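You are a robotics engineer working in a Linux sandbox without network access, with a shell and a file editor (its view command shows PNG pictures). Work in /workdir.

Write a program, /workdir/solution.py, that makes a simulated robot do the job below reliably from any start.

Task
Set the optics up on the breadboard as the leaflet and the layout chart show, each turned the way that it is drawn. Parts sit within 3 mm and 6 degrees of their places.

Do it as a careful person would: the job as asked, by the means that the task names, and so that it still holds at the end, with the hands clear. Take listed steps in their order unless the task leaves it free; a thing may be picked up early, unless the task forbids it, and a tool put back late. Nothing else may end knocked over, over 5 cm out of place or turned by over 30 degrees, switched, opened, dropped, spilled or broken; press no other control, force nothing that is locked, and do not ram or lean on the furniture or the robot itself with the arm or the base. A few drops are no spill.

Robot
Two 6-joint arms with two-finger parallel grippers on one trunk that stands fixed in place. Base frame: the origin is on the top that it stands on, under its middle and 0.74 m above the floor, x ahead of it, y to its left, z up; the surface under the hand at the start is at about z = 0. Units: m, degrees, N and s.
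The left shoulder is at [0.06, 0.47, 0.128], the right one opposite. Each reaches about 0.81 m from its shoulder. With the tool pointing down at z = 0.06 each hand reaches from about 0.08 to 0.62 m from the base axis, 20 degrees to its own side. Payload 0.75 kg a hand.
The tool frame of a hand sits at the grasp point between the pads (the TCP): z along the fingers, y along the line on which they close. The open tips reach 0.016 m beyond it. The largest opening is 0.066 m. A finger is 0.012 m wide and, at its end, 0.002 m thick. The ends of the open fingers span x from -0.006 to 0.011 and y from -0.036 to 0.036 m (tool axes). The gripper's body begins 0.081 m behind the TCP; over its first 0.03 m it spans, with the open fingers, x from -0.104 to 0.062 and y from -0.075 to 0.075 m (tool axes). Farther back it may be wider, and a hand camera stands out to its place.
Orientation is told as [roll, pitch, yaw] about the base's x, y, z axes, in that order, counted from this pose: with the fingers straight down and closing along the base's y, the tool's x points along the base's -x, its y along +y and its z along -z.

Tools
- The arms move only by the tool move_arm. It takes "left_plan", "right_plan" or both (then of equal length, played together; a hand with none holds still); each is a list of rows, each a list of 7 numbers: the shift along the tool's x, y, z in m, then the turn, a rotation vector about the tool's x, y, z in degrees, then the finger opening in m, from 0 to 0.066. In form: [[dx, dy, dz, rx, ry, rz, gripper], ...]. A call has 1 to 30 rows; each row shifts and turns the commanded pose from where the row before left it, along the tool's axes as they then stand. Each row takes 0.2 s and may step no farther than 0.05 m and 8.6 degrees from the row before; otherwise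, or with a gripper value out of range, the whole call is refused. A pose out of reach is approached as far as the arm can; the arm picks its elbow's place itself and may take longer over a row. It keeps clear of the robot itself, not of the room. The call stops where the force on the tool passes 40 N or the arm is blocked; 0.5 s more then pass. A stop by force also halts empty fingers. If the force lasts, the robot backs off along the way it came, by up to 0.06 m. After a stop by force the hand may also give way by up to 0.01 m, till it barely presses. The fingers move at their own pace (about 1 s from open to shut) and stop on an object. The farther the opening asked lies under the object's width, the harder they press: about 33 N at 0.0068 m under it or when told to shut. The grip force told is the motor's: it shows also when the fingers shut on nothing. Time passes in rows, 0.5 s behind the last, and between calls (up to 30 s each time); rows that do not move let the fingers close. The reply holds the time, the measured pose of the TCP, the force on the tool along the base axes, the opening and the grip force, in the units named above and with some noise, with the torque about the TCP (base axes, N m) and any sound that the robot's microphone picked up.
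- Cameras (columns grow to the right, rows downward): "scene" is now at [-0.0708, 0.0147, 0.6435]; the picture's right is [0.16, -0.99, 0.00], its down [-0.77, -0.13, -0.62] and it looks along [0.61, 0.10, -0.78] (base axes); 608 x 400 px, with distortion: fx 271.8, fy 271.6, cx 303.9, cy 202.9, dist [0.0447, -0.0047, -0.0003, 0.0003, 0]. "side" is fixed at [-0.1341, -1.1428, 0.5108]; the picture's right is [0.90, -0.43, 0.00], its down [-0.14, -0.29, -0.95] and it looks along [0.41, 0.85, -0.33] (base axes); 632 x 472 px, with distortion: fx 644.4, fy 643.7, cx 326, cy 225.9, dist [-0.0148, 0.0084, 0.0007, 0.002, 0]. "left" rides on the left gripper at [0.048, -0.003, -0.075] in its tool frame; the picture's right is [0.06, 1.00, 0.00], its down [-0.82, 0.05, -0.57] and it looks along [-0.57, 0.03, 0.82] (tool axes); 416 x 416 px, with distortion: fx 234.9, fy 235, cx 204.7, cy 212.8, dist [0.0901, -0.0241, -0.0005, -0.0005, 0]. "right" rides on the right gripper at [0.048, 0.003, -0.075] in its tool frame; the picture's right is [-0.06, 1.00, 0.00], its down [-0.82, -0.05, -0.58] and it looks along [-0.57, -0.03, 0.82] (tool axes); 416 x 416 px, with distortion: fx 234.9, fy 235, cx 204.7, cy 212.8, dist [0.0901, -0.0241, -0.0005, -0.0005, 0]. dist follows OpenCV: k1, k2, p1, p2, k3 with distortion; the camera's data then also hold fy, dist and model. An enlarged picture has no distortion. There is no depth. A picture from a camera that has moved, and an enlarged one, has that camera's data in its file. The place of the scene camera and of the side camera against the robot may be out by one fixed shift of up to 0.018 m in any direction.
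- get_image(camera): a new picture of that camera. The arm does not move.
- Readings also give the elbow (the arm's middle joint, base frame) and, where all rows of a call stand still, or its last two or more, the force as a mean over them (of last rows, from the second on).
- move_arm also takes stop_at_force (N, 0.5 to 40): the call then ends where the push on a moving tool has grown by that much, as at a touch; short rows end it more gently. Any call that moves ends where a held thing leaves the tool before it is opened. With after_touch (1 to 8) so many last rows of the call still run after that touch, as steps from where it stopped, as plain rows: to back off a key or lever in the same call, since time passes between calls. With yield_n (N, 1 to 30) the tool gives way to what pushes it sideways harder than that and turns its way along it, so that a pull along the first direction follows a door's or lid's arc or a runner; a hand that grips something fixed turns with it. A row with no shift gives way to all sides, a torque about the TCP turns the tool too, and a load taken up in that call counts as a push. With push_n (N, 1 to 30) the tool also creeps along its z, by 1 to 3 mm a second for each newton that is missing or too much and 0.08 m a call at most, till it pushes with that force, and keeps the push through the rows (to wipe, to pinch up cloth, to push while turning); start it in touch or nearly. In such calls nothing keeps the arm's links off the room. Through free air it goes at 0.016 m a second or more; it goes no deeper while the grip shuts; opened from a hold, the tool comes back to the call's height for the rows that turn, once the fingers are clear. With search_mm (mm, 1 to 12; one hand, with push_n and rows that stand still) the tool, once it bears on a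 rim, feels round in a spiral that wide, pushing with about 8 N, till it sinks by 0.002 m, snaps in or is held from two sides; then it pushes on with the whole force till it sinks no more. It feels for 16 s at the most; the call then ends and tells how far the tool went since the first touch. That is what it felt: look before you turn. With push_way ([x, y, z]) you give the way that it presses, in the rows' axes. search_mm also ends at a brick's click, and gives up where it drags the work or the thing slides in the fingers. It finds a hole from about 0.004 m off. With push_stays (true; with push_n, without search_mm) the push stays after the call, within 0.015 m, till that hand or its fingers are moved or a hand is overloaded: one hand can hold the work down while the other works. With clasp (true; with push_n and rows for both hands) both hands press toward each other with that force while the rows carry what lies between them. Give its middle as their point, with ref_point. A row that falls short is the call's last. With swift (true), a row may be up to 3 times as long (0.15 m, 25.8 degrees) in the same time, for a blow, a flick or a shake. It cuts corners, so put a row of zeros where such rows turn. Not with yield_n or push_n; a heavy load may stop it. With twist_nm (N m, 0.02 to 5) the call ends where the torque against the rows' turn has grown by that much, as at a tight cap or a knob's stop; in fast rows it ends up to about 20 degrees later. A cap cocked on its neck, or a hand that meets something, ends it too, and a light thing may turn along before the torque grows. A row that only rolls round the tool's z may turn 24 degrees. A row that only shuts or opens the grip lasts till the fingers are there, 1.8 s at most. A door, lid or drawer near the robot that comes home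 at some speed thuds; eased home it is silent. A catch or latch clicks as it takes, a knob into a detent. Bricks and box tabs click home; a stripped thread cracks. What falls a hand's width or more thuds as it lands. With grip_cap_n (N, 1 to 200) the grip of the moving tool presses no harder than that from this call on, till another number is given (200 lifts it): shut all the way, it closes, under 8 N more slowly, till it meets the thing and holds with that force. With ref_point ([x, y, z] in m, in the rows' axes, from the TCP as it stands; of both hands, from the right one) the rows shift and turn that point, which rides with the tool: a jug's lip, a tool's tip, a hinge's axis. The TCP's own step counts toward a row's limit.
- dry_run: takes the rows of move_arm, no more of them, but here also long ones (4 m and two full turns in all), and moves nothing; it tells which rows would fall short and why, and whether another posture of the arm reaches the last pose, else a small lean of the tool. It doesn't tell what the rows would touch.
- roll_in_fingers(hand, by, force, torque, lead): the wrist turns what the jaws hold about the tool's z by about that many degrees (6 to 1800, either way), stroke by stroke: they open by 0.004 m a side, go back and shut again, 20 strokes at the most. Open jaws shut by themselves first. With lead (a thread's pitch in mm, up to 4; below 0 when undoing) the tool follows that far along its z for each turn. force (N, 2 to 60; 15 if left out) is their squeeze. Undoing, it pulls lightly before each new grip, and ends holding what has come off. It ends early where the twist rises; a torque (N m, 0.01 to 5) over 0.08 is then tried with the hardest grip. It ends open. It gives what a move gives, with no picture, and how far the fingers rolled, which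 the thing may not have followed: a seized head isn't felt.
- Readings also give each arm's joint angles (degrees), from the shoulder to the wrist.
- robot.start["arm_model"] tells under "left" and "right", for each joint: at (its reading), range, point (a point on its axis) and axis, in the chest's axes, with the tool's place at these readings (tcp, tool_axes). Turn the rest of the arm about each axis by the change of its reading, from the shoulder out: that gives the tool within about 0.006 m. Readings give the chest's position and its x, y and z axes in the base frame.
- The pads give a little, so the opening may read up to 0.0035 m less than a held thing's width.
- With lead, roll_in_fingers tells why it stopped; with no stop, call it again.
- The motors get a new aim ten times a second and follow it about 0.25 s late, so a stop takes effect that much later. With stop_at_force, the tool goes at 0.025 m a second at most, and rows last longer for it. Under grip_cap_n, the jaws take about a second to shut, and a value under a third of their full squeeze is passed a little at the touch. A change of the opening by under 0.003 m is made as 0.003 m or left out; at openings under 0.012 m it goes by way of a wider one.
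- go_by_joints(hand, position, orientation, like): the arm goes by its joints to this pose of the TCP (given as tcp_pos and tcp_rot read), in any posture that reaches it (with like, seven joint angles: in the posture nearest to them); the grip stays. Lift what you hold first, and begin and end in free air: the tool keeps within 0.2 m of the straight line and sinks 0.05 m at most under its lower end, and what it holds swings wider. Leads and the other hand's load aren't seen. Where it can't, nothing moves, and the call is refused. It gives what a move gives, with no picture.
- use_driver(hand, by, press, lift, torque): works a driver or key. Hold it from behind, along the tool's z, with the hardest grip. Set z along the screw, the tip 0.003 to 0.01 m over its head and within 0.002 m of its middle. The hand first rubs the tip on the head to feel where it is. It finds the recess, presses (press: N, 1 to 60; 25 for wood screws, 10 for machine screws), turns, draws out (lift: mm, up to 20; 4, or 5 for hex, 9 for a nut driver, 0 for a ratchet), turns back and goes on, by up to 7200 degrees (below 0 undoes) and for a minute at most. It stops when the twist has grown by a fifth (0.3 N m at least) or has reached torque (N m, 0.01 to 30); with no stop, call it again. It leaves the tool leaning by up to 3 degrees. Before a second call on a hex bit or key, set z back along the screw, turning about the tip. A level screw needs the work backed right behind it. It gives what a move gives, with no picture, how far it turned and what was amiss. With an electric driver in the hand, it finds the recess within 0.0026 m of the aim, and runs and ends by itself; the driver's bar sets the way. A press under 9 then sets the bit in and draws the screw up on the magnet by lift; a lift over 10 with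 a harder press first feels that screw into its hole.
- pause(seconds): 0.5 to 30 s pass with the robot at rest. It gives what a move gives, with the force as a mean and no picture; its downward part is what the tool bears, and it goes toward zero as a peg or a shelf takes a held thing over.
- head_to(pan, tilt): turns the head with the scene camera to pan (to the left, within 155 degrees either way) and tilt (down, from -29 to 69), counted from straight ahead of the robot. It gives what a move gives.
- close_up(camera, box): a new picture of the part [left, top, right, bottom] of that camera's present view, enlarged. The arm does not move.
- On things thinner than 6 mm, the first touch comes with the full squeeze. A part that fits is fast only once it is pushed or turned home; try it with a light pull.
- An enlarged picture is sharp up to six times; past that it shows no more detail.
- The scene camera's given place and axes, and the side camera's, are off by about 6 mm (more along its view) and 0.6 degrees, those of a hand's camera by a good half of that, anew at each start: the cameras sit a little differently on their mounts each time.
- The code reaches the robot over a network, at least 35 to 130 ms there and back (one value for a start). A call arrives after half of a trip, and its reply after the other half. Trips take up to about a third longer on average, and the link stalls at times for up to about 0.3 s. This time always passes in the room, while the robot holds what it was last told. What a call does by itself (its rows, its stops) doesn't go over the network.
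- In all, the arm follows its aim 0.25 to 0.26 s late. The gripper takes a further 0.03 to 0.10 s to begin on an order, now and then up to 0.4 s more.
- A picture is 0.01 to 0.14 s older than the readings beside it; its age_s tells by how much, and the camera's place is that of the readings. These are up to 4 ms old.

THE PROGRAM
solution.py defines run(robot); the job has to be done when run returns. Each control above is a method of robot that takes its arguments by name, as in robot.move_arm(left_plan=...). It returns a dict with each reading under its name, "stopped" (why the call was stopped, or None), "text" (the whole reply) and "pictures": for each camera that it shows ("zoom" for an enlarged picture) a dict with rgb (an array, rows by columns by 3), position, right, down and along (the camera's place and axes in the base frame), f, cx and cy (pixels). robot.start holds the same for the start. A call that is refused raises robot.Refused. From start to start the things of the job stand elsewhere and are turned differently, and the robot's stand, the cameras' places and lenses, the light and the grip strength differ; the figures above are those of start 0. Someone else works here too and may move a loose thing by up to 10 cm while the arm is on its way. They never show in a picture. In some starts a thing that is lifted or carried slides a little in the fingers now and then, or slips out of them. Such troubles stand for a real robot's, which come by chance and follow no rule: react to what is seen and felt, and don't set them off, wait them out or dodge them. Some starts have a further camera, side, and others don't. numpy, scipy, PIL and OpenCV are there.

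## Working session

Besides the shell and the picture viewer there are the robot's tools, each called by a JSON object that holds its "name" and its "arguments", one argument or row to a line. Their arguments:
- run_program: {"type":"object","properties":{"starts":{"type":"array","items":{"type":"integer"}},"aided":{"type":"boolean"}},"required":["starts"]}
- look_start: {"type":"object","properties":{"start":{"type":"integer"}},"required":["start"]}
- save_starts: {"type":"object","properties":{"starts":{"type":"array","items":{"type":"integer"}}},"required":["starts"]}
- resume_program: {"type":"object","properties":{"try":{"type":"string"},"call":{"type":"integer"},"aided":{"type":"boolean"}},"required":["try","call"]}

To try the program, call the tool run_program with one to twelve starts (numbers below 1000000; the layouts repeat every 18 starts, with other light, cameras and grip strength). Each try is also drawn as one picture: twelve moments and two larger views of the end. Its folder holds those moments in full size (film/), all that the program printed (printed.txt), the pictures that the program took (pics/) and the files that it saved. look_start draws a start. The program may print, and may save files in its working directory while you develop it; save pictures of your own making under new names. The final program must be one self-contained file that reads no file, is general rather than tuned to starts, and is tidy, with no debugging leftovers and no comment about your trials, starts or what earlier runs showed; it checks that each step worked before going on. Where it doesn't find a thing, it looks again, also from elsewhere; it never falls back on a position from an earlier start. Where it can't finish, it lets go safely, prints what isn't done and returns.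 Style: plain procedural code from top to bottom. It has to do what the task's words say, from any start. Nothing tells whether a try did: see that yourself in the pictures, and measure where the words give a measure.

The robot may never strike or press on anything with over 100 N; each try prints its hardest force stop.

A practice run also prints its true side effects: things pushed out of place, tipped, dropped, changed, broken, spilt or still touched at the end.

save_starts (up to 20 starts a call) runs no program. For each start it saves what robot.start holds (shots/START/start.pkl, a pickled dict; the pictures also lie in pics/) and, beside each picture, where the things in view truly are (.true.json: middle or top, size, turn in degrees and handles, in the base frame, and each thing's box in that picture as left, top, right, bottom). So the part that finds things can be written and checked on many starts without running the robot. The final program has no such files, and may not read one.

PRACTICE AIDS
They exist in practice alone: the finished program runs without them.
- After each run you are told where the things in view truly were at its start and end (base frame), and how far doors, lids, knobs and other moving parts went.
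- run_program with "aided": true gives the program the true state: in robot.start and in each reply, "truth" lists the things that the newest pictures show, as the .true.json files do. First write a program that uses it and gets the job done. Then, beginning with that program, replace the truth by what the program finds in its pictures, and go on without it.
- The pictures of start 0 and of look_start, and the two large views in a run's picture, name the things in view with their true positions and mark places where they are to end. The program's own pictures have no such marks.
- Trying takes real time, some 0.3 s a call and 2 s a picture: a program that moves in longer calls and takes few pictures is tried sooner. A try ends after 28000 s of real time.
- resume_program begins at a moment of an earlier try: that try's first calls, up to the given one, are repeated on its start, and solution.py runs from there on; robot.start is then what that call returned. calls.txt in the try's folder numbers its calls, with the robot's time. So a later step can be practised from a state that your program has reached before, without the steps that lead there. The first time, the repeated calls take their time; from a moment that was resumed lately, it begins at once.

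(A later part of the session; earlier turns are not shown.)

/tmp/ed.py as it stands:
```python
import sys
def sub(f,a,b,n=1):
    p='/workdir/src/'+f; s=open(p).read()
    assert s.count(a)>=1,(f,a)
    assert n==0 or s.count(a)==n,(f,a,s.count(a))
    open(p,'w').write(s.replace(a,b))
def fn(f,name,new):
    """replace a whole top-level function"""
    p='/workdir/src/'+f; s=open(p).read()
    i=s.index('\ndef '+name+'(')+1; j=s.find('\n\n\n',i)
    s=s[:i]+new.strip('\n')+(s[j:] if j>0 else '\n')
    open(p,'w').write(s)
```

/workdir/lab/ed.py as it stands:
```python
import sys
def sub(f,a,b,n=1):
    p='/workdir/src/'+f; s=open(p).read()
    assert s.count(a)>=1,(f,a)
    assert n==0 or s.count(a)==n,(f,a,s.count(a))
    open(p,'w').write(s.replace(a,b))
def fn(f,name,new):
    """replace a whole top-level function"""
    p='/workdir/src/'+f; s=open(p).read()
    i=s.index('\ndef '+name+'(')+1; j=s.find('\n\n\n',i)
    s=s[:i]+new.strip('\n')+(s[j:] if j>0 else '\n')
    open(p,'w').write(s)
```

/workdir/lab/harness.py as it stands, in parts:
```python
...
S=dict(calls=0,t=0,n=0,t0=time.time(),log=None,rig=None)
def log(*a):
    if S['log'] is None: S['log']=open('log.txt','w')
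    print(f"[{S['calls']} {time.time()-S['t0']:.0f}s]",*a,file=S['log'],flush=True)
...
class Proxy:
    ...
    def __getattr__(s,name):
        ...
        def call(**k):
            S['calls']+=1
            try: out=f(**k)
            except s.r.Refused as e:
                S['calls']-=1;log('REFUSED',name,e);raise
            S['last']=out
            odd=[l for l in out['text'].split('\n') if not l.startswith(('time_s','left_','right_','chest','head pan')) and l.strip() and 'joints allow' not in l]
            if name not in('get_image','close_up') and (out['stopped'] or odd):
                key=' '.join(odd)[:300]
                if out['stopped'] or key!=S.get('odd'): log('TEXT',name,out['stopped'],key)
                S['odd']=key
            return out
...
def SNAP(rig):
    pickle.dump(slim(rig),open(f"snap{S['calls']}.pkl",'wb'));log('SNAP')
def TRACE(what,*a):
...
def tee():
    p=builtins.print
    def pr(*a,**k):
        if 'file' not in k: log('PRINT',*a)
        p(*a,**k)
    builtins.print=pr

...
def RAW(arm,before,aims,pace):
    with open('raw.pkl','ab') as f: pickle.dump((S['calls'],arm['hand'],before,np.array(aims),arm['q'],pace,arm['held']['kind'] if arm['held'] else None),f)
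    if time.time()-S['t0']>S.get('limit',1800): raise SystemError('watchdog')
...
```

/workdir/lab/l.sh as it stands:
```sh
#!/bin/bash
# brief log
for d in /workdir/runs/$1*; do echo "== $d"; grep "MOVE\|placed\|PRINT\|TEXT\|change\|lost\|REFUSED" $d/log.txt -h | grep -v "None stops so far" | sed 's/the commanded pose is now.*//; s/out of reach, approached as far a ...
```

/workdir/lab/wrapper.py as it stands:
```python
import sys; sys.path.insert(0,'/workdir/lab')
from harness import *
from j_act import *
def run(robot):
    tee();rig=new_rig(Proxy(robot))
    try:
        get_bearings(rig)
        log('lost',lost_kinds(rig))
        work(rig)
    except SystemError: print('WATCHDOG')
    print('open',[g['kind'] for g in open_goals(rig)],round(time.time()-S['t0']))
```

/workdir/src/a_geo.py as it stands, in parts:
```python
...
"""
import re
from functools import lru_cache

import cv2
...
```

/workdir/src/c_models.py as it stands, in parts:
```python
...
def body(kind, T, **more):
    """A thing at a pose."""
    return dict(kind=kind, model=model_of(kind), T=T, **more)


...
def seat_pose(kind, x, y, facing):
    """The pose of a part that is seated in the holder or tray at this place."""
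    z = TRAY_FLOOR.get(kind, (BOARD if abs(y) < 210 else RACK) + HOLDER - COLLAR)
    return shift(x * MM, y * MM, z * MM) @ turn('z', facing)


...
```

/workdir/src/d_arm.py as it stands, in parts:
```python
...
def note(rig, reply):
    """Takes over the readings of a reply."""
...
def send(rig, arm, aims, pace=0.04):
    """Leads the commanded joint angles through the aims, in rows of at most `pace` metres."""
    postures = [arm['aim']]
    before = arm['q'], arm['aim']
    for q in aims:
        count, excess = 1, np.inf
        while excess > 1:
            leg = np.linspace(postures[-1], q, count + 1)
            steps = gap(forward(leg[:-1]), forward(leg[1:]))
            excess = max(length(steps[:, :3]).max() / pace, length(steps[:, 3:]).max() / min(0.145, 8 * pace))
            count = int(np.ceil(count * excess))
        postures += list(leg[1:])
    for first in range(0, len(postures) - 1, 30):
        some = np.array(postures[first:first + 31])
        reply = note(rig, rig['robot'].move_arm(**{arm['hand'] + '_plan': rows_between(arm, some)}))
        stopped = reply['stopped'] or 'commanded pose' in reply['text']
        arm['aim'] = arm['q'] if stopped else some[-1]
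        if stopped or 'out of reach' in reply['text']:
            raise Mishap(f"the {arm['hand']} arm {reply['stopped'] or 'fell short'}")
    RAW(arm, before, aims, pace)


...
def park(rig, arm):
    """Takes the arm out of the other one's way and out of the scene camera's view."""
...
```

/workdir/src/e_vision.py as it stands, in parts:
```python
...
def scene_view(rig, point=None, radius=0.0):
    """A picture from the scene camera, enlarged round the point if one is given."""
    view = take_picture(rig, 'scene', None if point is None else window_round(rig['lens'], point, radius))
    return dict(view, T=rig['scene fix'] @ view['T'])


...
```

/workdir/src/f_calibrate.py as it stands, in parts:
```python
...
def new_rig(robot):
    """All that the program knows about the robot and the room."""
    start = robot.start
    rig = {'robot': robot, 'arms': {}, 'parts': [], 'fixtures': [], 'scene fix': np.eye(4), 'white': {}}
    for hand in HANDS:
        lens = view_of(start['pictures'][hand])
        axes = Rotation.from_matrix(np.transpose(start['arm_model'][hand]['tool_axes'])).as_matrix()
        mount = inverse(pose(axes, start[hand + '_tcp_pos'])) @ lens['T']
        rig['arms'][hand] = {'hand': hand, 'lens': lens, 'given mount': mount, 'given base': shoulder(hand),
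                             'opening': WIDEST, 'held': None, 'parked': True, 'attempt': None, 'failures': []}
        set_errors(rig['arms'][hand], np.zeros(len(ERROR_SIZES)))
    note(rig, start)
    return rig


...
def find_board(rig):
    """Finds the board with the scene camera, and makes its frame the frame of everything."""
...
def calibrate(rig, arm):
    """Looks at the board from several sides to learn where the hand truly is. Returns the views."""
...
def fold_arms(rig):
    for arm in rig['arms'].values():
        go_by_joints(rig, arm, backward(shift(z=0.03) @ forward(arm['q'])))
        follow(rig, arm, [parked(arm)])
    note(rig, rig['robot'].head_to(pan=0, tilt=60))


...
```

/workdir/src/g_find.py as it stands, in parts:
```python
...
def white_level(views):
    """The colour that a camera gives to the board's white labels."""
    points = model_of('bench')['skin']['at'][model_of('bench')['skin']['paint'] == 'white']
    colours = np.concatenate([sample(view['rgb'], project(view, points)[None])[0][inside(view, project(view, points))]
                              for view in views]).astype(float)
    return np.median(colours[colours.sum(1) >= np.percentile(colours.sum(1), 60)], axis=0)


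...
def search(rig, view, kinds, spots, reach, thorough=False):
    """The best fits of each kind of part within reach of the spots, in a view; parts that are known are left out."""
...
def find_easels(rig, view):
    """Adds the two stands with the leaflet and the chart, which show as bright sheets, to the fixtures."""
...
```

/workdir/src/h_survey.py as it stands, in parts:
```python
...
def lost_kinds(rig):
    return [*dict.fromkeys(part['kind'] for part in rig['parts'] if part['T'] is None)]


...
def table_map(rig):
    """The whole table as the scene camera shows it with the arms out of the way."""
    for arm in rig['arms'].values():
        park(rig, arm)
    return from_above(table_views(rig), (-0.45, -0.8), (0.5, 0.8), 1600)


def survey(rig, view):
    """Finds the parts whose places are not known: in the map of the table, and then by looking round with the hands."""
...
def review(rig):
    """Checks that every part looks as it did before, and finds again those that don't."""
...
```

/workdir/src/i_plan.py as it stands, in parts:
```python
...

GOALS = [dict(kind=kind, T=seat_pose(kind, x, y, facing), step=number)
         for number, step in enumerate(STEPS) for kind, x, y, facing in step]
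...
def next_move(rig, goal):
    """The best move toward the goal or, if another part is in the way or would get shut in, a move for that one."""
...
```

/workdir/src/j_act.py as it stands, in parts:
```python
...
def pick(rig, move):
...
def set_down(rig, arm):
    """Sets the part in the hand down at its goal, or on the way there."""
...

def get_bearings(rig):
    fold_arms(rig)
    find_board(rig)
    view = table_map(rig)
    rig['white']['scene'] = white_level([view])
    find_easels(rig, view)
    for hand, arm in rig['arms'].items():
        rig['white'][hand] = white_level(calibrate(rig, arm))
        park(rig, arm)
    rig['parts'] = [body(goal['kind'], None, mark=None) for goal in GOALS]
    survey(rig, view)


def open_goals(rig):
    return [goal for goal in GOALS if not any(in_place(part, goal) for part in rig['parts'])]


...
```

```bash
cd /workdir; lab/l.sh 020
```

```text
== /workdir/runs/020_start7
[146 162s] lost []
[151 166s] iris right 2.7/1 w37 26>26 to [100. -40. 20.]
[163 171s] TEXT move_arm stopped in row 3 (right hand): the held thing left the tool; 
[163 171s] PRINT Trying anew: the right arm stopped in row 3 (right hand): the held thing left the tool; 
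[164 171s] PRINT Trying anew: the iris has slipped out of the fingers.
[197 199s] iris right 8.5/2 w37 41>41 to [ 150. -455.6 12.6] up-0.08 => [ 0.6 -1.1 -1. 0.8 0.3 -0.9]
[229 229s] iris right 3.9/1 w37 50>45 to [100. -40. 20.] => [-0.4 -0.4 -0.2 -0.1 -0. 0.3]
[269 250s] half-wave plate left 2.1/1 w37 15>15 to [100. 30. 20.] => [-0.2 -0. 0.7 -0. -0.2 -0. ]
[307 266s] isolator right 4.0/2 w26 0>0 to [-220. -110. 0.] => [ 0. -0.1 0.5 0. -0. 0.2]
[337 282s] isolator left 2.0/1 w26 0>0 to [100. 100. 69.6] => [-0.3 0.5 0.8 0. 0.1 -0.6]
[375 301s] TEXT dry_run None every row is in reach
[375 301s] fibre collimator right 6.2/2 w34 45>45 to [-55. 75. 20.] => [-0.1 -0.9 0.5 0. 0. -0.3]
[439 331s] fibre collimator left 2.0/1 w34 0>0 to [100. 170. 20.] => [-0. 1.1 0.5 0. 0.1 -0.1]
[479 354s] mirror right 8.1/2 w40 18>17 to [ 186.1 -479.2 14.1] up-0.14 => [ 1.1 -1.4 1.4 0.2 0.4 0.3]
[516 374s] lens left 2.4/1 w37 30>30 to [ 0. -100. 20.] => [ 0.2 -0.6 0.6 -0.1 0.1 0.1]
[552 392s] photodiode left 4.1/2 w30 15>15 to [-112. -100. 20.] => [ 0.3 -0.3 0.4 0. -0.1 0.5]
[601 417s] photodiode right 2.0/1 w30 0>0 to [ 52. -100. 20.] => [ 0.8 0.9 -0.5 0.1 0. 0.1]
[658 445s] TEXT dry_run None left hand would fall short: row 9, 10 (row 9: the arm would meet the robot's body; short by 0.029 m and 0.0 degrees; no c
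[659 445s] TEXT dry_run None left hand would fall short: row 9, 10 (row 9: the arm would meet the robot's body; short by 0.027 m and 0.0 degrees; no c
[660 448s] TEXT dry_run None every row is in reach
[661 449s] mirror right 3.8/1 w38 54>45 to [ 100. -170. 20.] => [-0.4 0.6 -1.2 0.1 0.1 -0.3]
[704 470s] TEXT dry_run None left hand would fall short: row 9, 10 (row 9: the arm would meet the robot's body; short by 0.027 m and 0.0 degrees; no c
[705 470s] TEXT dry_run None left hand would fall short: row 9, 10 (row 9: the arm would meet the robot's body; short by 0.029 m and 0.0 degrees; no c
[706 472s] TEXT dry_run None every row is in reach
[707 473s] mirror right 3.8/1 w17 45>45 to [ -55. -170. 20.] => [-0.6 0.2 0.2 -0. -0. -0.2]
[742 492s] quarter-wave plate right 2.4/1 w37 30>30 to [-55. 75. 20.] => [-0.6 0.2 0.6 -0.1 -0. 0.8]
[779 511s] filter right 3.0/1 w36 45>45 to [-55. 125. 64.8] => [ 0.9 0.6 -0.3 0.1 -0. -0.8]
[816 531s] TEXT dry_run None left hand would fall short: row 9, 10 (row 9: the arm would meet the robot's body; short by 0.027 m and 0.0 degrees; no c
[817 531s] TEXT dry_run None left hand would fall short: row 9, 10 (row 9: the arm would meet the robot's body; short by 0.029 m and 0.0 degrees; no c
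[818 537s] TEXT dry_run None every row is in reach
[818 537s] mirror left 8.7/2 w38 40>15 to [-204.5 19.5 25.3] up0.00
[833 552s] TEXT move_arm stopped in row 5 (left hand): the held thing left the tool; 
[833 552s] PRINT Trying anew: the left arm stopped in row 5 (left hand): the held thing left the tool; 
[834 552s] PRINT Trying anew: the mirror has slipped out of the fingers.
[868 604s] TEXT dry_run None every row is in reach
[868 604s] mirror left 6.7/2 w28 45>45 to [-55. 175. 20.] => [ 0.3 0.4 0.9 -0. -0. -0.3]
[926 633s] mirror left 2.1/1 w38 0>0 to [-55. 175. 20.] => [ 0.3 0.4 0. -0. 0.1 -0.3]
[962 648s] vapour cell right 2.3/1 w25 15>15 to [-55. -8. 68.8]
[980 655s] TEXT move_arm stopped in row 5 (right hand): the held thing left the tool; 
[980 655s] PRINT Trying anew: the right arm stopped in row 5 (right hand): the held thing left the tool; 
[981 655s] PRINT Trying anew: the vapour cell has slipped out of the fingers.
[1011 673s] vapour cell right 2.3/1 w25 15>15 to [-55. -8. 68.8] => [ 0.4 0. -0.1 -0. 0. 0. ]
[1045 690s] beam dump right 2.0/1 w31 0>0 to [-112. -100. 20.] => [-0.2 0.2 0.6 -0. 0. 0.2]
[1082 711s] splitter cube left 2.1/1 w30 15>15 to [ -55. -100. 67.7] => [ 1. -0.3 0.8 0. -0. 0.2]
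[1141 736s] shield left 2.0/1 w40 1>0 to [-55. -8. 67.8] => [-0.5 0.7 1.2 0. 0. -0.1]
[1175 752s] PRINT open [] 752
== /workdir/runs/020_start9
[147 162s] lost []
[152 165s] iris right 2.0/1 w37 0>0 to [100. -40. 20.] => [ 1.6 -1.3 0.3 -0. 0.1 -0. ]
[191 183s] half-wave plate left 2.4/1 w37 30>30 to [100. 30. 20.] => [-0.2 0.4 -0.3 -0. 0.1 -0.2]
[229 200s] TEXT dry_run None every row is in reach
[229 200s] isolator right 4.2/2 w26 0>0 to [-220. -50. 0.] => [ 0.1 -1.1 -0.2 0. -0. -0. ]
[260 216s] isolator left 2.1/1 w26 15>15 to [100. 100. 69.6] => [0.2 0.6 0.7 0. 0.1 0. ]
[293 232s] fibre collimator left 2.0/1 w34 0>0 to [100. 170. 20.] => [ 0.4 0.5 -0.2 0.1 0.1 -0.2]
[331 251s] lens left 3.5/1 w37 45>45 to [ 0. -100. 20.] => [-0.2 -0.6 0.3 0. 0. -0. ]
[365 267s] photodiode left 4.2/2 w30 15>15 to [-55. 75. 20.] => [-0.3 -0.8 -0.2 0. 0. 0. ]
[408 288s] photodiode right 2.0/1 w30 0>0 to [ 52. -100. 20.] => [ 0.2 -0.5 0.4 0. -0. 0.1]
[464 323s] mirror right 7.8/2 w28 31>60 to [ 100. -170. 20.] => [-0.1 -0.5 0.3 -0. -0.1 1.1]
[501 353s] mirror right 2.1/1 w38 0>0 to [ 100. -170. 20.] => [-0.1 -0.3 -0.3 0. 0.1 0.1]
[538 375s] mirror left 7.4/2 w17 17>16 to [-208.2 -23.1 17.9] up0.00 => [ 1.7 0. -0.9 -0.5 0. 0.9]
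[568 393s] mirror right 3.6/1 w17 46>45 to [ -55. -170. 20.] => [ 0.4 0.1 0.1 -0.1 0. 0. ]
[603 414s] quarter-wave plate right 3.7/1 w37 37>37 to [-55. 75. 20.] => [ 1. -0.5 0.6 -0. -0. 1.8]
[640 436s] filter right 2.1/1 w36 15>15 to [-55. 125. 64.8] => [ 1.1 -0.2 -0.9 0. -0. -0.7]
[698 462s] mirror left 6.4/1 w38 56>60 to [-55. 175. 20.] => [ 1. -1.1 0.5 0.1 -0.1 -0.3]
[741 482s] vapour cell right 2.2/1 w25 0>0 to [-55. -8. 68.8] => [ 0.5 0.2 -0.4 -0.1 0.1 -0.8]
[777 501s] beam dump right 2.0/1 w31 1>0 to [-112. -100. 20.] => [-0.4 0.5 0.3 -0. -0.2 0.3]
[816 519s] splitter cube left 3.8/1 w30 29>30 to [ -55. -100. 67.7] => [-0.1 0.5 0.2 0.1 -0.1 -0.1]
[855 539s] shield left 2.1/1 w40 15>15 to [-55. -8. 67.8] => [ 0.4 0.9 0.7 0. 0.2 -0.1]
[893 560s] PRINT open [] 560
```

View /workdir/runs/020_start9/film.png

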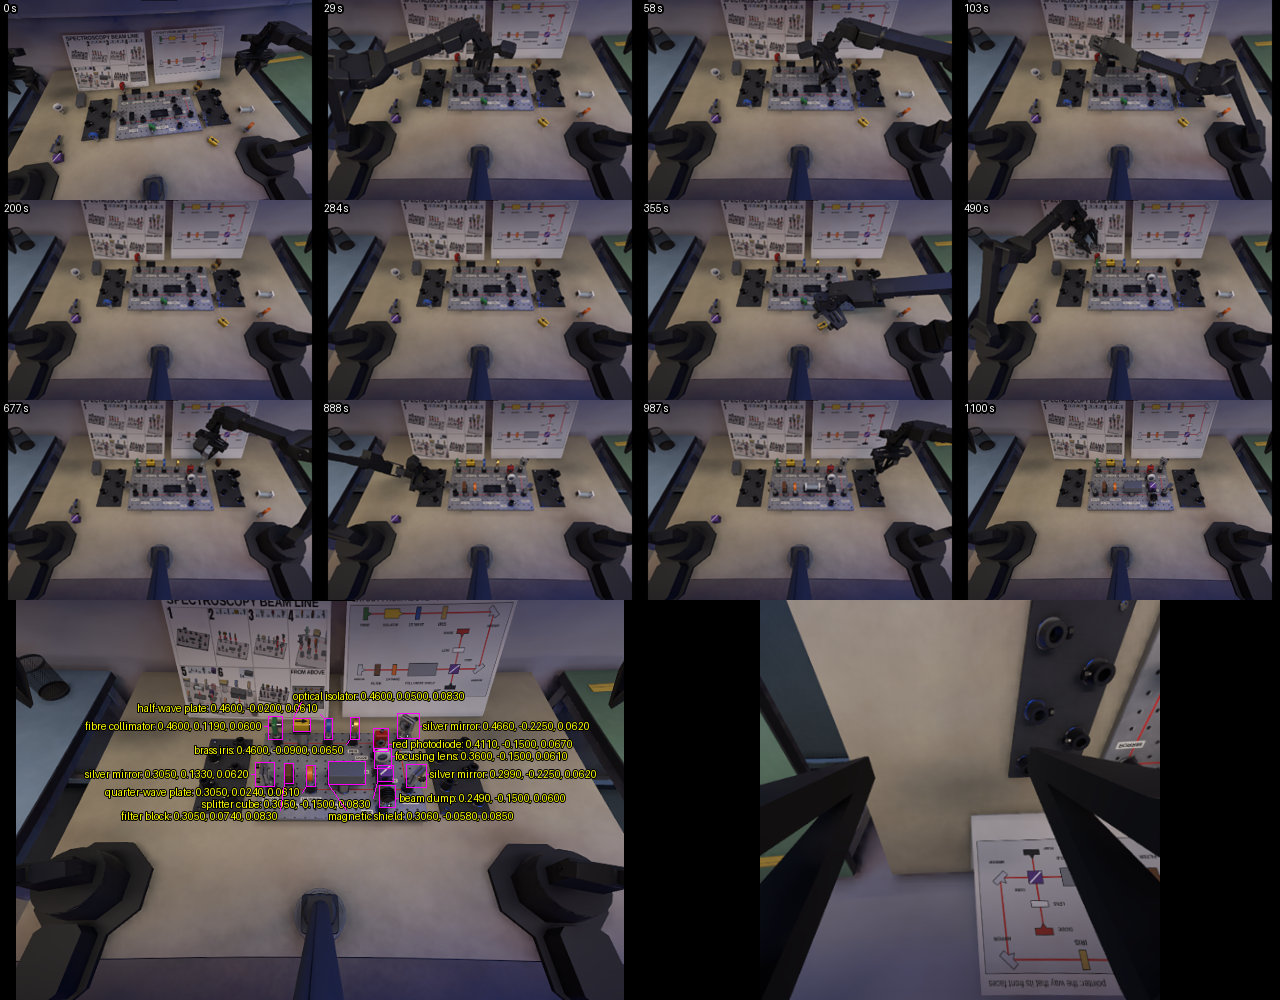

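```bash
cd /workdir; ls; ls dev | head -80; ls /tmp/*.png | head -60; du -sh runs; df -h /workdir | tail -1
```

```text
dev
lab
mont.py
pics
runs
shots
solution.py
src
start0
__pycache__
arm.py
bench.py
boardm.py
cal.py
dims.py
geo.py
lib.py
parts.py
rp.py
t1.py
t10.py
t11.py
t12.py
t13.py
t14.py
t15.py
t16.py
t17.py
t18.py
t19.py
t2.py
t20.py
t21.py
t22.py
t23.py
t3.py
t4.py
t5.py
t6.py
t7.py
t8.py
t9.py
/tmp/a.png
/tmp/b.png
/tmp/c.png
/tmp/m.png
2.5G	runs
/dev/vda        252G  5.6G   76G   7% /
```

```bash
cd /workdir
cat > solution.py <<'E'
import sys; sys.path.insert(0,'/workdir/lab')
from harness import *
from j_act import *
def run(robot):
    rig=new_rig(robot); fold_arms(rig); robot.head_to(pan=0,tilt=35)
    find_board(rig); view=rig['lens']; 
    rig['lens']=scene_view(rig)
    ims=[]
    for y in (0.21,-0.21):
        v=scene_view(rig,np.array([0.30,y,0.13]),0.16); ims.append(v['rgb'])
    cv2.imwrite('sheets.png',cv2.resize(np.vstack(ims),None,fx=1.5,fy=1.5,interpolation=cv2.INTER_CUBIC)[...,::-1])
E
```

```text
(no output)
```

{"name": "run_program", "arguments": {
  "starts": [9]
}}

```text
start 9: the program ran to its end; ended at 11 s after 13 calls; force stops 0; side effects: none; picture: runs/021_start9/film.png
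truly, at the start (base frame, m): fibre collimator middle [0.232, -0.017, 0.052], turned 53.0 degrees; half-wave plate middle [0.231, 0.24, 0.041], turned -95.0 degrees; brass iris middle [0.451, -0.285, 0.045], turned 42.0 degrees; silver mirror middle [0.357, 0.156, 0.026], turned -177.0 degrees; silver mirror middle [0.272, -0.279, 0.019], turned 86.0 degrees; silver mirror middle [0.233, 0.404, 0.019], turned -94.0 degrees; quarter-wave plate middle [0.191, -0.458, 0.041], turned -57.0 degrees; focusing lens middle [0.411, 0.436, 0.041], turned 131.0 degrees; red photodiode middle [0.52, 0.126, 0.047], turned -21.0 degrees; beam dump middle [0.395, -0.382, 0.047], turned 96.0 degrees; optical isolator middle [0.157, -0.287, 0.013], turned 42.0 degrees; splitter cube middle [0.169, 0.384, 0.015], turned 104.0 degrees; vapour cell middle [0.308, -0.521, 0.014], turned 85.0 degrees; magnetic shield middle [0.481, 0.36, 0.017], turned 7.0 degrees; filter block middle [0.524, -0.335, 0.018], turned -167.0 degrees; layout chart middle [0.669, -0.275, 0.133], turned -90.0 degrees
truly, at the end (base frame, m): fibre collimator middle [0.232, -0.017, 0.052], turned 53.0 degrees; half-wave plate middle [0.231, 0.24, 0.041], turned -95.0 degrees; brass iris middle [0.451, -0.285, 0.045], turned 42.0 degrees; silver mirror middle [0.357, 0.156, 0.026], turned -177.0 degrees; silver mirror middle [0.272, -0.279, 0.019], turned 86.0 degrees; silver mirror middle [0.233, 0.404, 0.019], turned -94.0 degrees; quarter-wave plate middle [0.191, -0.458, 0.041], turned -57.0 degrees; focusing lens middle [0.411, 0.436, 0.041], turned 131.0 degrees; red photodiode middle [0.52, 0.126, 0.047], turned -21.0 degrees; beam dump middle [0.395, -0.382, 0.047], turned 96.0 degrees; optical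 isolator middle [0.157, -0.287, 0.013], turned 42.0 degrees; splitter cube middle [0.169, 0.384, 0.015], turned 104.0 degrees; vapour cell middle [0.308, -0.521, 0.014], turned 85.0 degrees; magnetic shield middle [0.481, 0.36, 0.017], turned 7.0 degrees; filter block middle [0.524, -0.335, 0.018], turned -167.0 degrees
```

View /workdir/runs/021_start9/sheets.png

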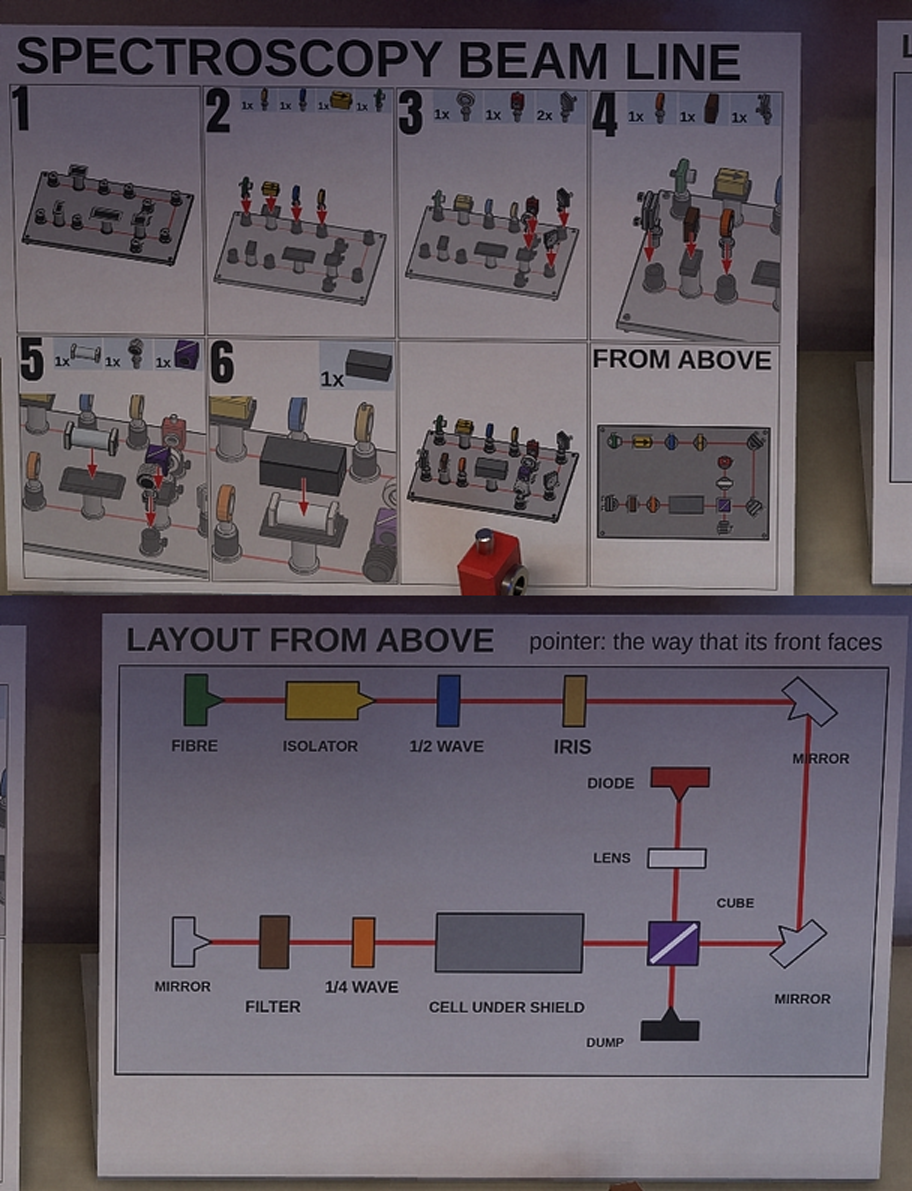

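```bash
cd /workdir; cat > /tmp/e1.py <<'E'
from ed import *
fn('j_act.py','get_bearings','''
def get_bearings(rig):
    """Finds the board and the fixtures, and learns where the hands truly are."""
    fold_arms(rig)
    find_board(rig)
    view = table_map(rig)
    rig['white']['scene'] = white_level([view])
    find_easels(rig, view)
    for hand, arm in rig['arms'].items():
        rig['white'][hand] = white_level(calibrate(rig, arm))
        park(rig, arm)
    rig['parts'] = [body(goal['kind'], None, mark=None) for goal in GOALS]
''')
fn('j_act.py','work','''
def empty_hands(rig):
    for arm in rig['arms'].values():
        if arm['held']:
            note(rig, rig['robot'].pause(seconds=1))
            set_down(rig, arm)


def advance(rig, goal):
    """Takes stock of the table and makes one move toward the goal, if that is still open."""
    if not rig['parts']:
        get_bearings(rig)
    SNAP(rig)
    if lost_kinds(rig):
        survey(rig, table_map(rig))
    review(rig)
    if goal is next_goal(rig):
        move = next_move(rig, goal)
        TRACE('move', move)
        pick(rig, move)
        set_down(rig, move['arm'])


def next_goal(rig):
    """The first open goal of the leaflet; within a step, one that gives trouble waits for the others."""
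    return min(open_goals(rig), key=lambda goal: (goal['step'], rig['tries'][goal['name']] // 5), default=None)


def attempt(rig, action, *arguments):
    """Carries out an action and tells whether it worked. A hand pose that went wrong is shunned from then on."""
    try:
        action(rig, *arguments)
        return True
    except (Mishap, rig['robot'].Refused) as trouble:
        print(f'Setback: {trouble}.')
        for arm in rig['arms'].values():
            if arm['attempt'] is not None:
                arm.update(failures=[*arm['failures'], arm['attempt']], attempt=None)
        return False


def withdraw(rig):
    """Sets aside whatever is still in a hand, and takes both hands clear."""
    for arm in rig['arms'].values():
        arm['goal'] = None
    empty_hands(rig)
    park_both(rig)


def run(robot):
    rig = new_rig(robot)
    work(rig)


def work(rig):
    checked = False
    while True:
        goal = next_goal(rig)
        name = goal['name'] if goal else 'last check'
        if (checked and not goal) or rig['tries'][name] >= 15:
            break
        rig['tries'][name] += 1
        checked = attempt(rig, empty_hands) and attempt(rig, advance, goal) and not goal
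    any(attempt(rig, withdraw) for _ in range(4))
    left = [goal['name'] for goal in open_goals(rig)]
    print('Not done: ' + '; '.join(left) + '.' if left else 'All parts are set up as the chart shows.')
''')
sub('i_plan.py',"GOALS = [dict(kind=kind, T=seat_pose(kind, x, y, facing), step=number)","GOALS = [dict(kind=kind, T=seat_pose(kind, x, y, facing), step=number, name=f'{kind} at ({x}, {y}) mm')")
sub('f_calibrate.py',"'white': {}}","'white': {},\n           'tries': Counter()}")
sub('a_geo.py',"import re\n","import re\nfrom collections import Counter\n")
sub('h_survey.py',"""    for arm in rig['arms'].values():
        park(rig, arm)
""","    park_both(rig)\n",2)
s=open('/workdir/src/d_arm.py').read()+'''

def park_both(rig):
    for arm in rig['arms'].values():
        park(rig, arm)
'''
open('/workdir/src/d_arm.py','w').write(s)
sub('j_act.py',"""    rig['parts'] = [body(goal['kind'], None, mark=None) for goal in GOALS]
""","""    rig['parts'] = [body(goal['kind'], None, mark=None) for goal in GOALS]
    survey(rig, view)
""")
E
cd lab; python /tmp/e1.py; cat > wrapper.py <<'E'
import sys; sys.path.insert(0,'/workdir/lab')
from harness import *
from j_act import *
def run(robot):
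    tee();rig=new_rig(Proxy(robot))
    try: work(rig)
    except SystemError: print('WATCHDOG')
    log('END',round(time.time()-S['t0']))
E
cat > build.py <<'E'
import glob,re
out=[]
for f in sorted(glob.glob('/workdir/src/[a-j]_*.py')):
    lines=[l for l in open(f).read().split('\n') if not re.match(r'from [a-j]_\w+ import',l) and not re.search(r'\b(TRACE|SNAP|RAW)\(',l) and l.strip()!="before = arm['q'], arm['aim']"]
    out.append('\n'.join(lines).strip('\n'))
s='\n\n\n'.join(out)+'\n'
s=s.replace("def run(robot):\n    rig = new_rig(robot)\n    work(rig)\n\n\ndef work(rig):\n    checked = False\n","def run(robot):\n    rig, checked = new_rig(robot), False\n")
open('/workdir/solution.py','w').write(s)
print(len(s.split('\n')),'lines; long:',[i+1 for i,l in enumerate(s.split('\n')) if len(l)>120])
compile(s,'s','exec')
E
python build.py; sed -i "s/and 'joints allow' not in l\]/and 'joints allow' not in l and not l.startswith('stops so far')]/; s/if name not in('get_image','close_up')/if name not in('get_image','close_up','dry_run')/" harness.py; cp wrapper.py ../solution.py; free -m
```

```text
2140 lines; long: [587, 1714, 1994]
               total        used        free      shared  buff/cache   available
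Mem:            3984         352        3340          13         529        3631
Swap:              0           0           0
```

```bash
cd /workdir/lab; python - <<'E'
from ed import *
sub('j_act.py',"    if goal is next_goal(rig):","    if goal and goal is next_goal(rig):")
E
```

```text
(no output)
```

{"name": "run_program", "arguments": {
  "starts": [0,1,2,3,4,5]
}}

```text
start 0: the program ran to its end; ended at 1696 s after 1468 calls; force stops 0; side effects: none; picture: runs/022_start0/film.png
truly, at the start (base frame, m): fibre collimator middle [0.379, -0.032, 0.052], turned -23.0 degrees; half-wave plate middle [0.205, 0.525, 0.041], turned -62.0 degrees; brass iris middle [0.353, 0.075, 0.057], turned -178.0 degrees; silver mirror middle [0.426, 0.281, 0.017], turned -103.0 degrees; silver mirror middle [0.285, -0.158, 0.026], turned 1.0 degrees; silver mirror middle [0.269, 0.277, 0.017], turned -85.0 degrees; quarter-wave plate middle [0.329, -0.303, 0.049], turned 116.0 degrees; focusing lens middle [0.486, 0.1, 0.053], turned 65.0 degrees; red photodiode middle [0.176, 0.095, 0.047], turned 114.0 degrees; beam dump middle [0.495, -0.196, 0.039], turned 98.0 degrees; optical isolator middle [0.262, -0.36, 0.013], turned 167.0 degrees; splitter cube middle [0.279, 0.492, 0.015], turned 65.0 degrees; vapour cell middle [0.485, -0.389, 0.014], turned 71.0 degrees; magnetic shield middle [0.409, 0.504, 0.017], turned -114.0 degrees; filter block middle [0.531, -0.268, 0.018], turned 66.0 degrees; layout chart middle [0.669, -0.175, 0.133], turned -90.0 degrees
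truly, at the end (base frame, m): fibre collimator middle [0.46, 0.219, 0.06], turned 0.0 degrees; half-wave plate middle [0.46, 0.08, 0.061], turned 0.0 degrees; brass iris middle [0.46, 0.01, 0.065], turned 0.0 degrees; silver mirror middle [0.305, 0.232, 0.062], turned 0.0 degrees; silver mirror middle [0.466, -0.125, 0.062], turned -135.0 degrees; silver mirror middle [0.3, -0.125, 0.062], turned 135.0 degrees; quarter-wave plate middle [0.305, 0.124, 0.061], turned 179.0 degrees; focusing lens middle [0.36, -0.05, 0.061], turned -90.0 degrees; red photodiode middle [0.411, -0.05, 0.067], turned -90.0 degrees; beam dump middle [0.25, -0.05, 0.06], turned 90.0 degrees; optical isolator middle [0.46, 0.15, 0.083], turned -90.0 degrees; splitter cube middle [0.305, -0.05, 0.083], turned -90.0 degrees; vapour cell middle [0.305, 0.042, 0.083], turned -90.0 degrees; magnetic shield middle [0.305, 0.042, 0.085], turned -90.0 degrees; filter block middle [0.305, 0.174, 0.083], turned 180.0 degrees
Setback: the right arm stopped in row 1 (right hand): the held thing left the tool; the commanded pose is now the measured one.
Setback: the isolator has slipped out of the fingers.
Setback: the photodiode does not go in.
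Setback: the right arm stopped in row 5 (right hand): the held thing left the tool; the commanded pose is now the measured one.
Setback: the quarter-wave plate has slipped out of the fingers.
Setback: the quarter-wave plate does not go in.
Setback: the quarter-wave plate does not go in.
Setback: the quarter-wave plate does not go in.
Setback: the quarter-wave plate does not go in.
Setback: the quarter-wave plate does not go in.
Setback: the quarter-wave plate does not go in.
Setback: the right arm stopped in row 15 (right hand): the held thing left the tool; the commanded pose is now the measured one.
Setback: the quarter-wave plate has slipped out of the fingers.
All parts are set up as the chart shows.

start 1: the program ran to its end; ended at 1139 s after 852 calls; force stops 1, the hardest at 43 N; side effects: none; picture: runs/022_start1/film.png
truly, at the start (base frame, m): fibre collimator middle [0.179, -0.188, 0.039], turned -129.0 degrees; half-wave plate middle [0.368, 0.291, 0.049], turned -112.0 degrees; brass iris middle [0.347, -0.333, 0.017], turned -43.0 degrees; silver mirror middle [0.228, 0.274, 0.018], turned 66.0 degrees; silver mirror middle [0.495, -0.16, 0.029], turned -20.0 degrees; silver mirror middle [0.339, 0.18, 0.017], turned -95.0 degrees; quarter-wave plate middle [0.252, -0.196, 0.053], turned 125.0 degrees; focusing lens middle [0.495, -0.014, 0.053], turned 63.0 degrees; red photodiode middle [0.204, 0.384, 0.047], turned -84.0 degrees; beam dump middle [0.2, -0.088, 0.039], turned -100.0 degrees; optical isolator middle [0.493, -0.433, 0.013], turned -34.0 degrees; splitter cube middle [0.175, 0.076, 0.015], turned -33.0 degrees; vapour cell middle [0.175, -0.287, 0.014], turned 176.0 degrees; magnetic shield middle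 [0.525, 0.36, 0.017], turned 91.0 degrees; filter block middle [0.165, -0.353, 0.018], turned -136.0 degrees; layout chart middle [0.641, -0.299, 0.133], turned -90.0 degrees
truly, at the end (base frame, m): fibre collimator middle [0.46, 0.119, 0.06], turned 0.0 degrees; half-wave plate middle [0.46, -0.02, 0.061], turned -179.0 degrees; brass iris middle [0.46, -0.09, 0.065], turned 0.0 degrees; silver mirror middle [0.3, -0.225, 0.062], turned 135.0 degrees; silver mirror middle [0.465, -0.225, 0.062], turned -135.0 degrees; silver mirror middle [0.305, 0.133, 0.062], turned 0.0 degrees; quarter-wave plate middle [0.305, 0.024, 0.061], turned 179.0 degrees; focusing lens middle [0.36, -0.15, 0.061], turned -89.0 degrees; red photodiode middle [0.411, -0.15, 0.067], turned -90.0 degrees; beam dump middle [0.2, -0.088, 0.039], turned -100.0 degrees; optical isolator middle [0.46, 0.051, 0.083], turned -90.0 degrees; splitter cube middle [0.175, 0.076, 0.015], turned -33.0 degrees; vapour cell middle [0.175, -0.287, 0.014], turned 176.0 degrees; magnetic shield middle [0.525, 0.36, 0.017], turned 91.0 degrees; filter block middle [0.305, 0.074, 0.083], turned -1.0 degrees
Setback: there is no way to move the filter.
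Setback: there is no way to move the filter.
Setback: there is no way to move the filter.
Setback: the left arm stopped in row 2 (left hand): the force on the tool passed its limit at 43 N (the readings are from after the stop); the commanded pose is now the measured one.
Setback: there is no way to move the filter.
Setback: there is no way to move the filter.
Setback: there is no way to move the filter.
Setback: there is no way to move the filter.
Setback: there is no way to move the filter.
Setback: there is no way to move the filter.
Setback: there is no way to move the filter.
Setback: there is no way to move the filter.
Setback: there is no way to move the filter.
Setback: there is no way to move the filter.
Not done: filter at (-55, 125) mm; vapour cell at (-55, -8) mm; beam dump at (-112, -100) mm; splitter cube at (-55, -100) mm; shield at (-55, -8) mm.

start 2: the program ran to its end; ended at 2915 s after 2271 calls; force stops 0; side effects: none; picture: runs/022_start2/film.png
truly, at the start (base frame, m): fibre collimator middle [0.187, -0.205, 0.039], turned 5.0 degrees; half-wave plate middle [0.193, 0.422, 0.014], turned 78.0 degrees; brass iris middle [0.496, -0.246, 0.045], turned -36.0 degrees; silver mirror middle [0.215, 0.5, 0.019], turned -32.0 degrees; silver mirror middle [0.362, -0.206, 0.022], turned 44.0 degrees; silver mirror middle [0.37, 0.275, 0.017], turned -94.0 degrees; quarter-wave plate middle [0.436, -0.127, 0.053], turned 123.0 degrees; focusing lens middle [0.172, 0.203, 0.041], turned 54.0 degrees; red photodiode middle [0.307, 0.458, 0.047], turned 46.0 degrees; beam dump middle [0.108, 0.082, 0.013], turned 172.0 degrees; optical isolator middle [0.359, -0.375, 0.013], turned -30.0 degrees; splitter cube middle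 [0.283, 0.596, 0.015], turned -66.0 degrees; vapour cell middle [0.425, -0.486, 0.014], turned 103.0 degrees; magnetic shield middle [0.087, 0.238, 0.017], turned 179.0 degrees; filter block middle [0.191, -0.365, 0.018], turned -139.0 degrees; layout chart middle [0.639, -0.27, 0.133], turned -88.0 degrees
truly, at the end (base frame, m): fibre collimator middle [0.46, 0.219, 0.06], turned 0.0 degrees; half-wave plate middle [0.46, 0.08, 0.061], turned 0.0 degrees; brass iris middle [0.46, 0.01, 0.065], turned -1.0 degrees; silver mirror middle [0.3, -0.126, 0.062], turned 135.0 degrees; silver mirror middle [0.466, -0.126, 0.062], turned -135.0 degrees; silver mirror middle [0.305, 0.233, 0.062], turned 0.0 degrees; quarter-wave plate middle [0.305, 0.124, 0.061], turned 180.0 degrees; focusing lens middle [0.36, -0.05, 0.061], turned 92.0 degrees; red photodiode middle [0.412, -0.05, 0.067], turned -90.0 degrees; beam dump middle [0.331, 0.338, 0.021], turned 66.0 degrees; optical isolator middle [0.46, 0.15, 0.083], turned -90.0 degrees; splitter cube middle [0.283, 0.596, 0.015], turned -66.0 degrees; vapour cell middle [0.305, 0.042, 0.083], turned 91.0 degrees; magnetic shield middle [0.085, 0.238, 0.017], turned 178.0 degrees; filter block middle [0.305, 0.174, 0.083], turned -180.0 degrees; leaflet middle [0.609, 0.377, 0.133], turned -79.0 degrees
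Setback: the isolator is not where it was.
Setback: the lens does not go in.
Setback: the lens does not go in.
Setback: the lens does not go in.
Setback: the lens does not go in.
Setback: the lens does not go in.
Setback: the lens does not go in.
Setback: the lens does not go in.
Setback: the lens does not go in.
Setback: the lens does not go in.
Setback: the lens does not go in.
Setback: the lens does not go in.
Setback: the lens does not go in.
Setback: the lens does not go in.
Setback: the lens does not go in.
Setback: the lens does not go in.
Setback: the mirror does not go in.
Setback: the left arm stopped in row 27 (left hand): the held thing left the tool; the commanded pose is now the measured one.
Setback: the mirror has slipped out of the fingers.
Setback: the left arm stopped in row 10 (left hand): the held thing left the tool; the commanded pose is now the measured one.
Setback: the beam dump has slipped out of the fingers.
WATCHDOG

start 3: the program ran to its end; ended at 1563 s after 1184 calls; force stops 0; side effects: none; picture: runs/022_start3/film.png
truly, at the start (base frame, m): fibre collimator middle [0.353, -0.313, 0.047], turned -17.0 degrees; half-wave plate middle [0.392, 0.218, 0.053], turned 159.0 degrees; brass iris middle [0.262, -0.152, 0.057], turned 48.0 degrees; silver mirror middle [0.36, 0.107, 0.029], turned -27.0 degrees; silver mirror middle [0.448, -0.034, 0.029], turned 56.0 degrees; silver mirror middle [0.269, 0.126, 0.029], turned 3.0 degrees; quarter-wave plate middle [0.271, -0.052, 0.053], turned -124.0 degrees; focusing lens middle [0.274, 0.204, 0.053], turned -180.0 degrees; red photodiode middle [0.434, 0.441, 0.047], turned 149.0 degrees; beam dump middle [0.359, 0.018, 0.052], turned -168.0 degrees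; optical isolator middle [0.468, -0.369, 0.013], turned 54.0 degrees; splitter cube middle [0.307, 0.559, 0.015], turned 24.0 degrees; vapour cell middle [0.125, -0.311, 0.014], turned -149.0 degrees; magnetic shield middle [0.168, 0.327, 0.017], turned 115.0 degrees; filter block middle [0.351, -0.475, 0.018], turned -7.0 degrees; leaflet middle [0.614, 0.268, 0.133], turned -90.0 degrees
truly, at the end (base frame, m): fibre collimator middle [0.46, 0.219, 0.06], turned 0.0 degrees; half-wave plate middle [0.46, 0.08, 0.061], turned -178.0 degrees; brass iris middle [0.46, 0.01, 0.065], turned -179.0 degrees; silver mirror middle [0.3, -0.125, 0.062], turned 135.0 degrees; silver mirror middle [0.466, -0.125, 0.062], turned -135.0 degrees; silver mirror middle [0.305, 0.233, 0.062], turned 0.0 degrees; quarter-wave plate middle [0.305, 0.124, 0.061], turned 0.0 degrees; focusing lens middle [0.36, -0.05, 0.061], turned 90.0 degrees; red photodiode middle [0.411, -0.05, 0.067], turned -90.0 degrees; beam dump middle [0.249, -0.05, 0.06], turned 90.0 degrees; optical isolator middle [0.46, 0.15, 0.083], turned -90.0 degrees; splitter cube middle [0.305, -0.05, 0.083], turned 90.0 degrees; vapour cell middle [0.305, 0.042, 0.083], turned 90.0 degrees; magnetic shield middle [0.305, 0.041, 0.085], turned -90.0 degrees; filter block middle [0.305, 0.174, 0.083], turned 179.0 degrees; leaflet middle [0.614, 0.268, 0.133], turned -90.0 degrees
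Setback: the iris does not go in.
Setback: the iris does not go in.
All parts are set up as the chart shows.

start 4: the program ran to its end; ended at 1950 s after 1608 calls; force stops 0; side effects: none; picture: runs/022_start4/film.png
truly, at the start (base frame, m): fibre collimator middle [0.521, -0.33, 0.039], turned 83.0 degrees; half-wave plate middle [0.206, 0.331, 0.041], turned -63.0 degrees; brass iris middle [0.452, -0.378, 0.045], turned 113.0 degrees; silver mirror middle [0.379, 0.136, 0.029], turned -58.0 degrees; silver mirror middle [0.328, -0.195, 0.038], turned -170.0 degrees; silver mirror middle [0.469, 0.427, 0.019], turned -102.0 degrees; quarter-wave plate middle [0.372, -0.389, 0.041], turned -52.0 degrees; focusing lens middle [0.374, 0.042, 0.053], turned 165.0 degrees; red photodiode middle [0.273, 0.449, 0.047], turned 94.0 degrees; beam dump middle [0.44, -0.458, 0.039], turned -112.0 degrees; optical isolator middle [0.056, -0.113, 0.013], turned -122.0 degrees; splitter cube middle [0.079, 0.128, 0.015], turned -169.0 degrees; vapour cell middle [0.232, -0.402, 0.014], turned 21.0 degrees; magnetic shield middle [0.371, 0.518, 0.017], turned -101.0 degrees; filter block middle [0.223, -0.313, 0.018], turned -60.0 degrees; leaflet middle [0.633, 0.308, 0.133], turned -92.0 degrees
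truly, at the end (base frame, m): fibre collimator middle [0.46, 0.219, 0.06], turned 0.0 degrees; half-wave plate middle [0.46, 0.08, 0.061], turned -1.0 degrees; brass iris middle [0.46, 0.01, 0.065], turned -1.0 degrees; silver mirror middle [0.305, 0.233, 0.062], turned 0.0 degrees; silver mirror middle [0.466, -0.126, 0.062], turned -135.0 degrees; silver mirror middle [0.299, -0.125, 0.062], turned 135.0 degrees; quarter-wave plate middle [0.305, 0.124, 0.061], turned -2.0 degrees; focusing lens middle [0.36, -0.05, 0.061], turned 90.0 degrees; red photodiode middle [0.412, -0.05, 0.067], turned -90.0 degrees; beam dump middle [0.25, -0.05, 0.06], turned 90.0 degrees; optical isolator middle [0.46, 0.15, 0.083], turned -90.0 degrees; splitter cube middle [0.305, -0.05, 0.083], turned -90.0 degrees; vapour cell middle [0.305, 0.042, 0.083], turned -90.0 degrees; magnetic shield middle [0.305, 0.043, 0.085], turned -90.0 degrees; filter block middle [0.305, 0.175, 0.083], turned -180.0 degrees; leaflet middle [0.633, 0.308, 0.133], turned -92.0 degrees
Setback: the iris does not go in.
Setback: the iris does not go in.
Setback: the iris does not go in.
Setback: the iris does not go in.
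Setback: the iris does not go in.
Setback: the iris does not go in.
Setback: the iris does not go in.
Setback: the iris does not go in.
Setback: the iris does not go in.
Setback: the left arm stopped in row 5 (left hand): the held thing left the tool; the commanded pose is now the measured one.
Setback: the splitter cube has slipped out of the fingers.
All parts are set up as the chart shows.

start 5: the program ran to its end; ended at 1877 s after 1528 calls; force stops 0; side effects: none; picture: runs/022_start5/film.png
truly, at the start (base frame, m): fibre collimator middle [0.245, -0.104, 0.052], turned 54.0 degrees; half-wave plate middle [0.327, 0.251, 0.053], turned 165.0 degrees; brass iris middle [0.526, -0.148, 0.045], turned -40.0 degrees; silver mirror middle [0.508, -0.003, 0.026], turned 114.0 degrees; silver mirror middle [0.425, -0.125, 0.029], turned 169.0 degrees; silver mirror middle [0.188, 0.303, 0.016], turned -125.0 degrees; quarter-wave plate middle [0.199, -0.292, 0.041], turned 162.0 degrees; focusing lens middle [0.425, 0.478, 0.041], turned -128.0 degrees; red photodiode middle [0.376, 0.545, 0.047], turned 32.0 degrees; beam dump middle [0.518, -0.28, 0.039], turned 125.0 degrees; optical isolator middle [0.573, -0.473, 0.013], turned -8.0 degrees; splitter cube middle [0.203, 0.411, 0.015], turned 118.0 degrees; vapour cell middle [0.167, -0.343, 0.014], turned 174.0 degrees; magnetic shield middle [0.057, 0.297, 0.017], turned 21.0 degrees; filter block middle [0.279, -0.44, 0.018], turned 167.0 degrees; leaflet middle [0.618, 0.278, 0.133], turned -88.0 degrees
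truly, at the end (base frame, m): fibre collimator middle [0.46, 0.219, 0.06], turned 0.0 degrees; half-wave plate middle [0.46, 0.08, 0.061], turned 0.0 degrees; brass iris middle [0.46, 0.011, 0.065], turned -1.0 degrees; silver mirror middle [0.3, -0.125, 0.062], turned 134.0 degrees; silver mirror middle [0.465, -0.125, 0.062], turned -135.0 degrees; silver mirror middle [0.305, 0.233, 0.062], turned 0.0 degrees; quarter-wave plate middle [0.305, 0.124, 0.061], turned -1.0 degrees; focusing lens middle [0.36, -0.05, 0.061], turned -90.0 degrees; red photodiode middle [0.412, -0.05, 0.067], turned -90.0 degrees; beam dump middle [0.249, -0.05, 0.06], turned 90.0 degrees; optical isolator middle [0.46, 0.15, 0.083], turned -90.0 degrees; splitter cube middle [0.305, -0.049, 0.083], turned -90.0 degrees; vapour cell middle [0.305, 0.042, 0.083], turned 90.0 degrees; magnetic shield middle [0.057, 0.297, 0.017], turned 21.0 degrees; filter block middle [0.305, 0.174, 0.083], turned 0.0 degrees; leaflet middle [0.618, 0.278, 0.133], turned -88.0 degrees
Setback: the lens does not go in.
Setback: the mirror does not go in.
Setback: the shield is not where it was.
Setback: the shield is not where it was.
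Setback: no shield is in sight.
Setback: there is no way to move the shield.
Setback: there is no way to move the shield.
Setback: there is no way to move the shield.
Setback: there is no way to move the shield.
Setback: there is no way to move the shield.
Setback: there is no way to move the shield.
Setback: there is no way to move the shield.
Setback: there is no way to move the shield.
Setback: there is no way to move the shield.
Setback: there is no way to move the shield.
Setback: there is no way to move the shield.
Setback: there is no way to move the shield.
Not done: shield at (-55, -8) mm.
```

```bash
cd /workdir; for d in runs/022*; do echo $d $(grep -c MOVE $d/log.txt) $(tail -1 $d/log.txt); done
```

```text
runs/022_start0 24 [1468 1087s] END 1087
runs/022_start1 17 [852 852s] END 852
runs/022_start2 23 [2271 1805s] END 1805
runs/022_start3 24 [1184 980s] END 980
runs/022_start4 22 [1608 1207s] END 1207
runs/022_start5 23 [1528 1223s] END 1223
```

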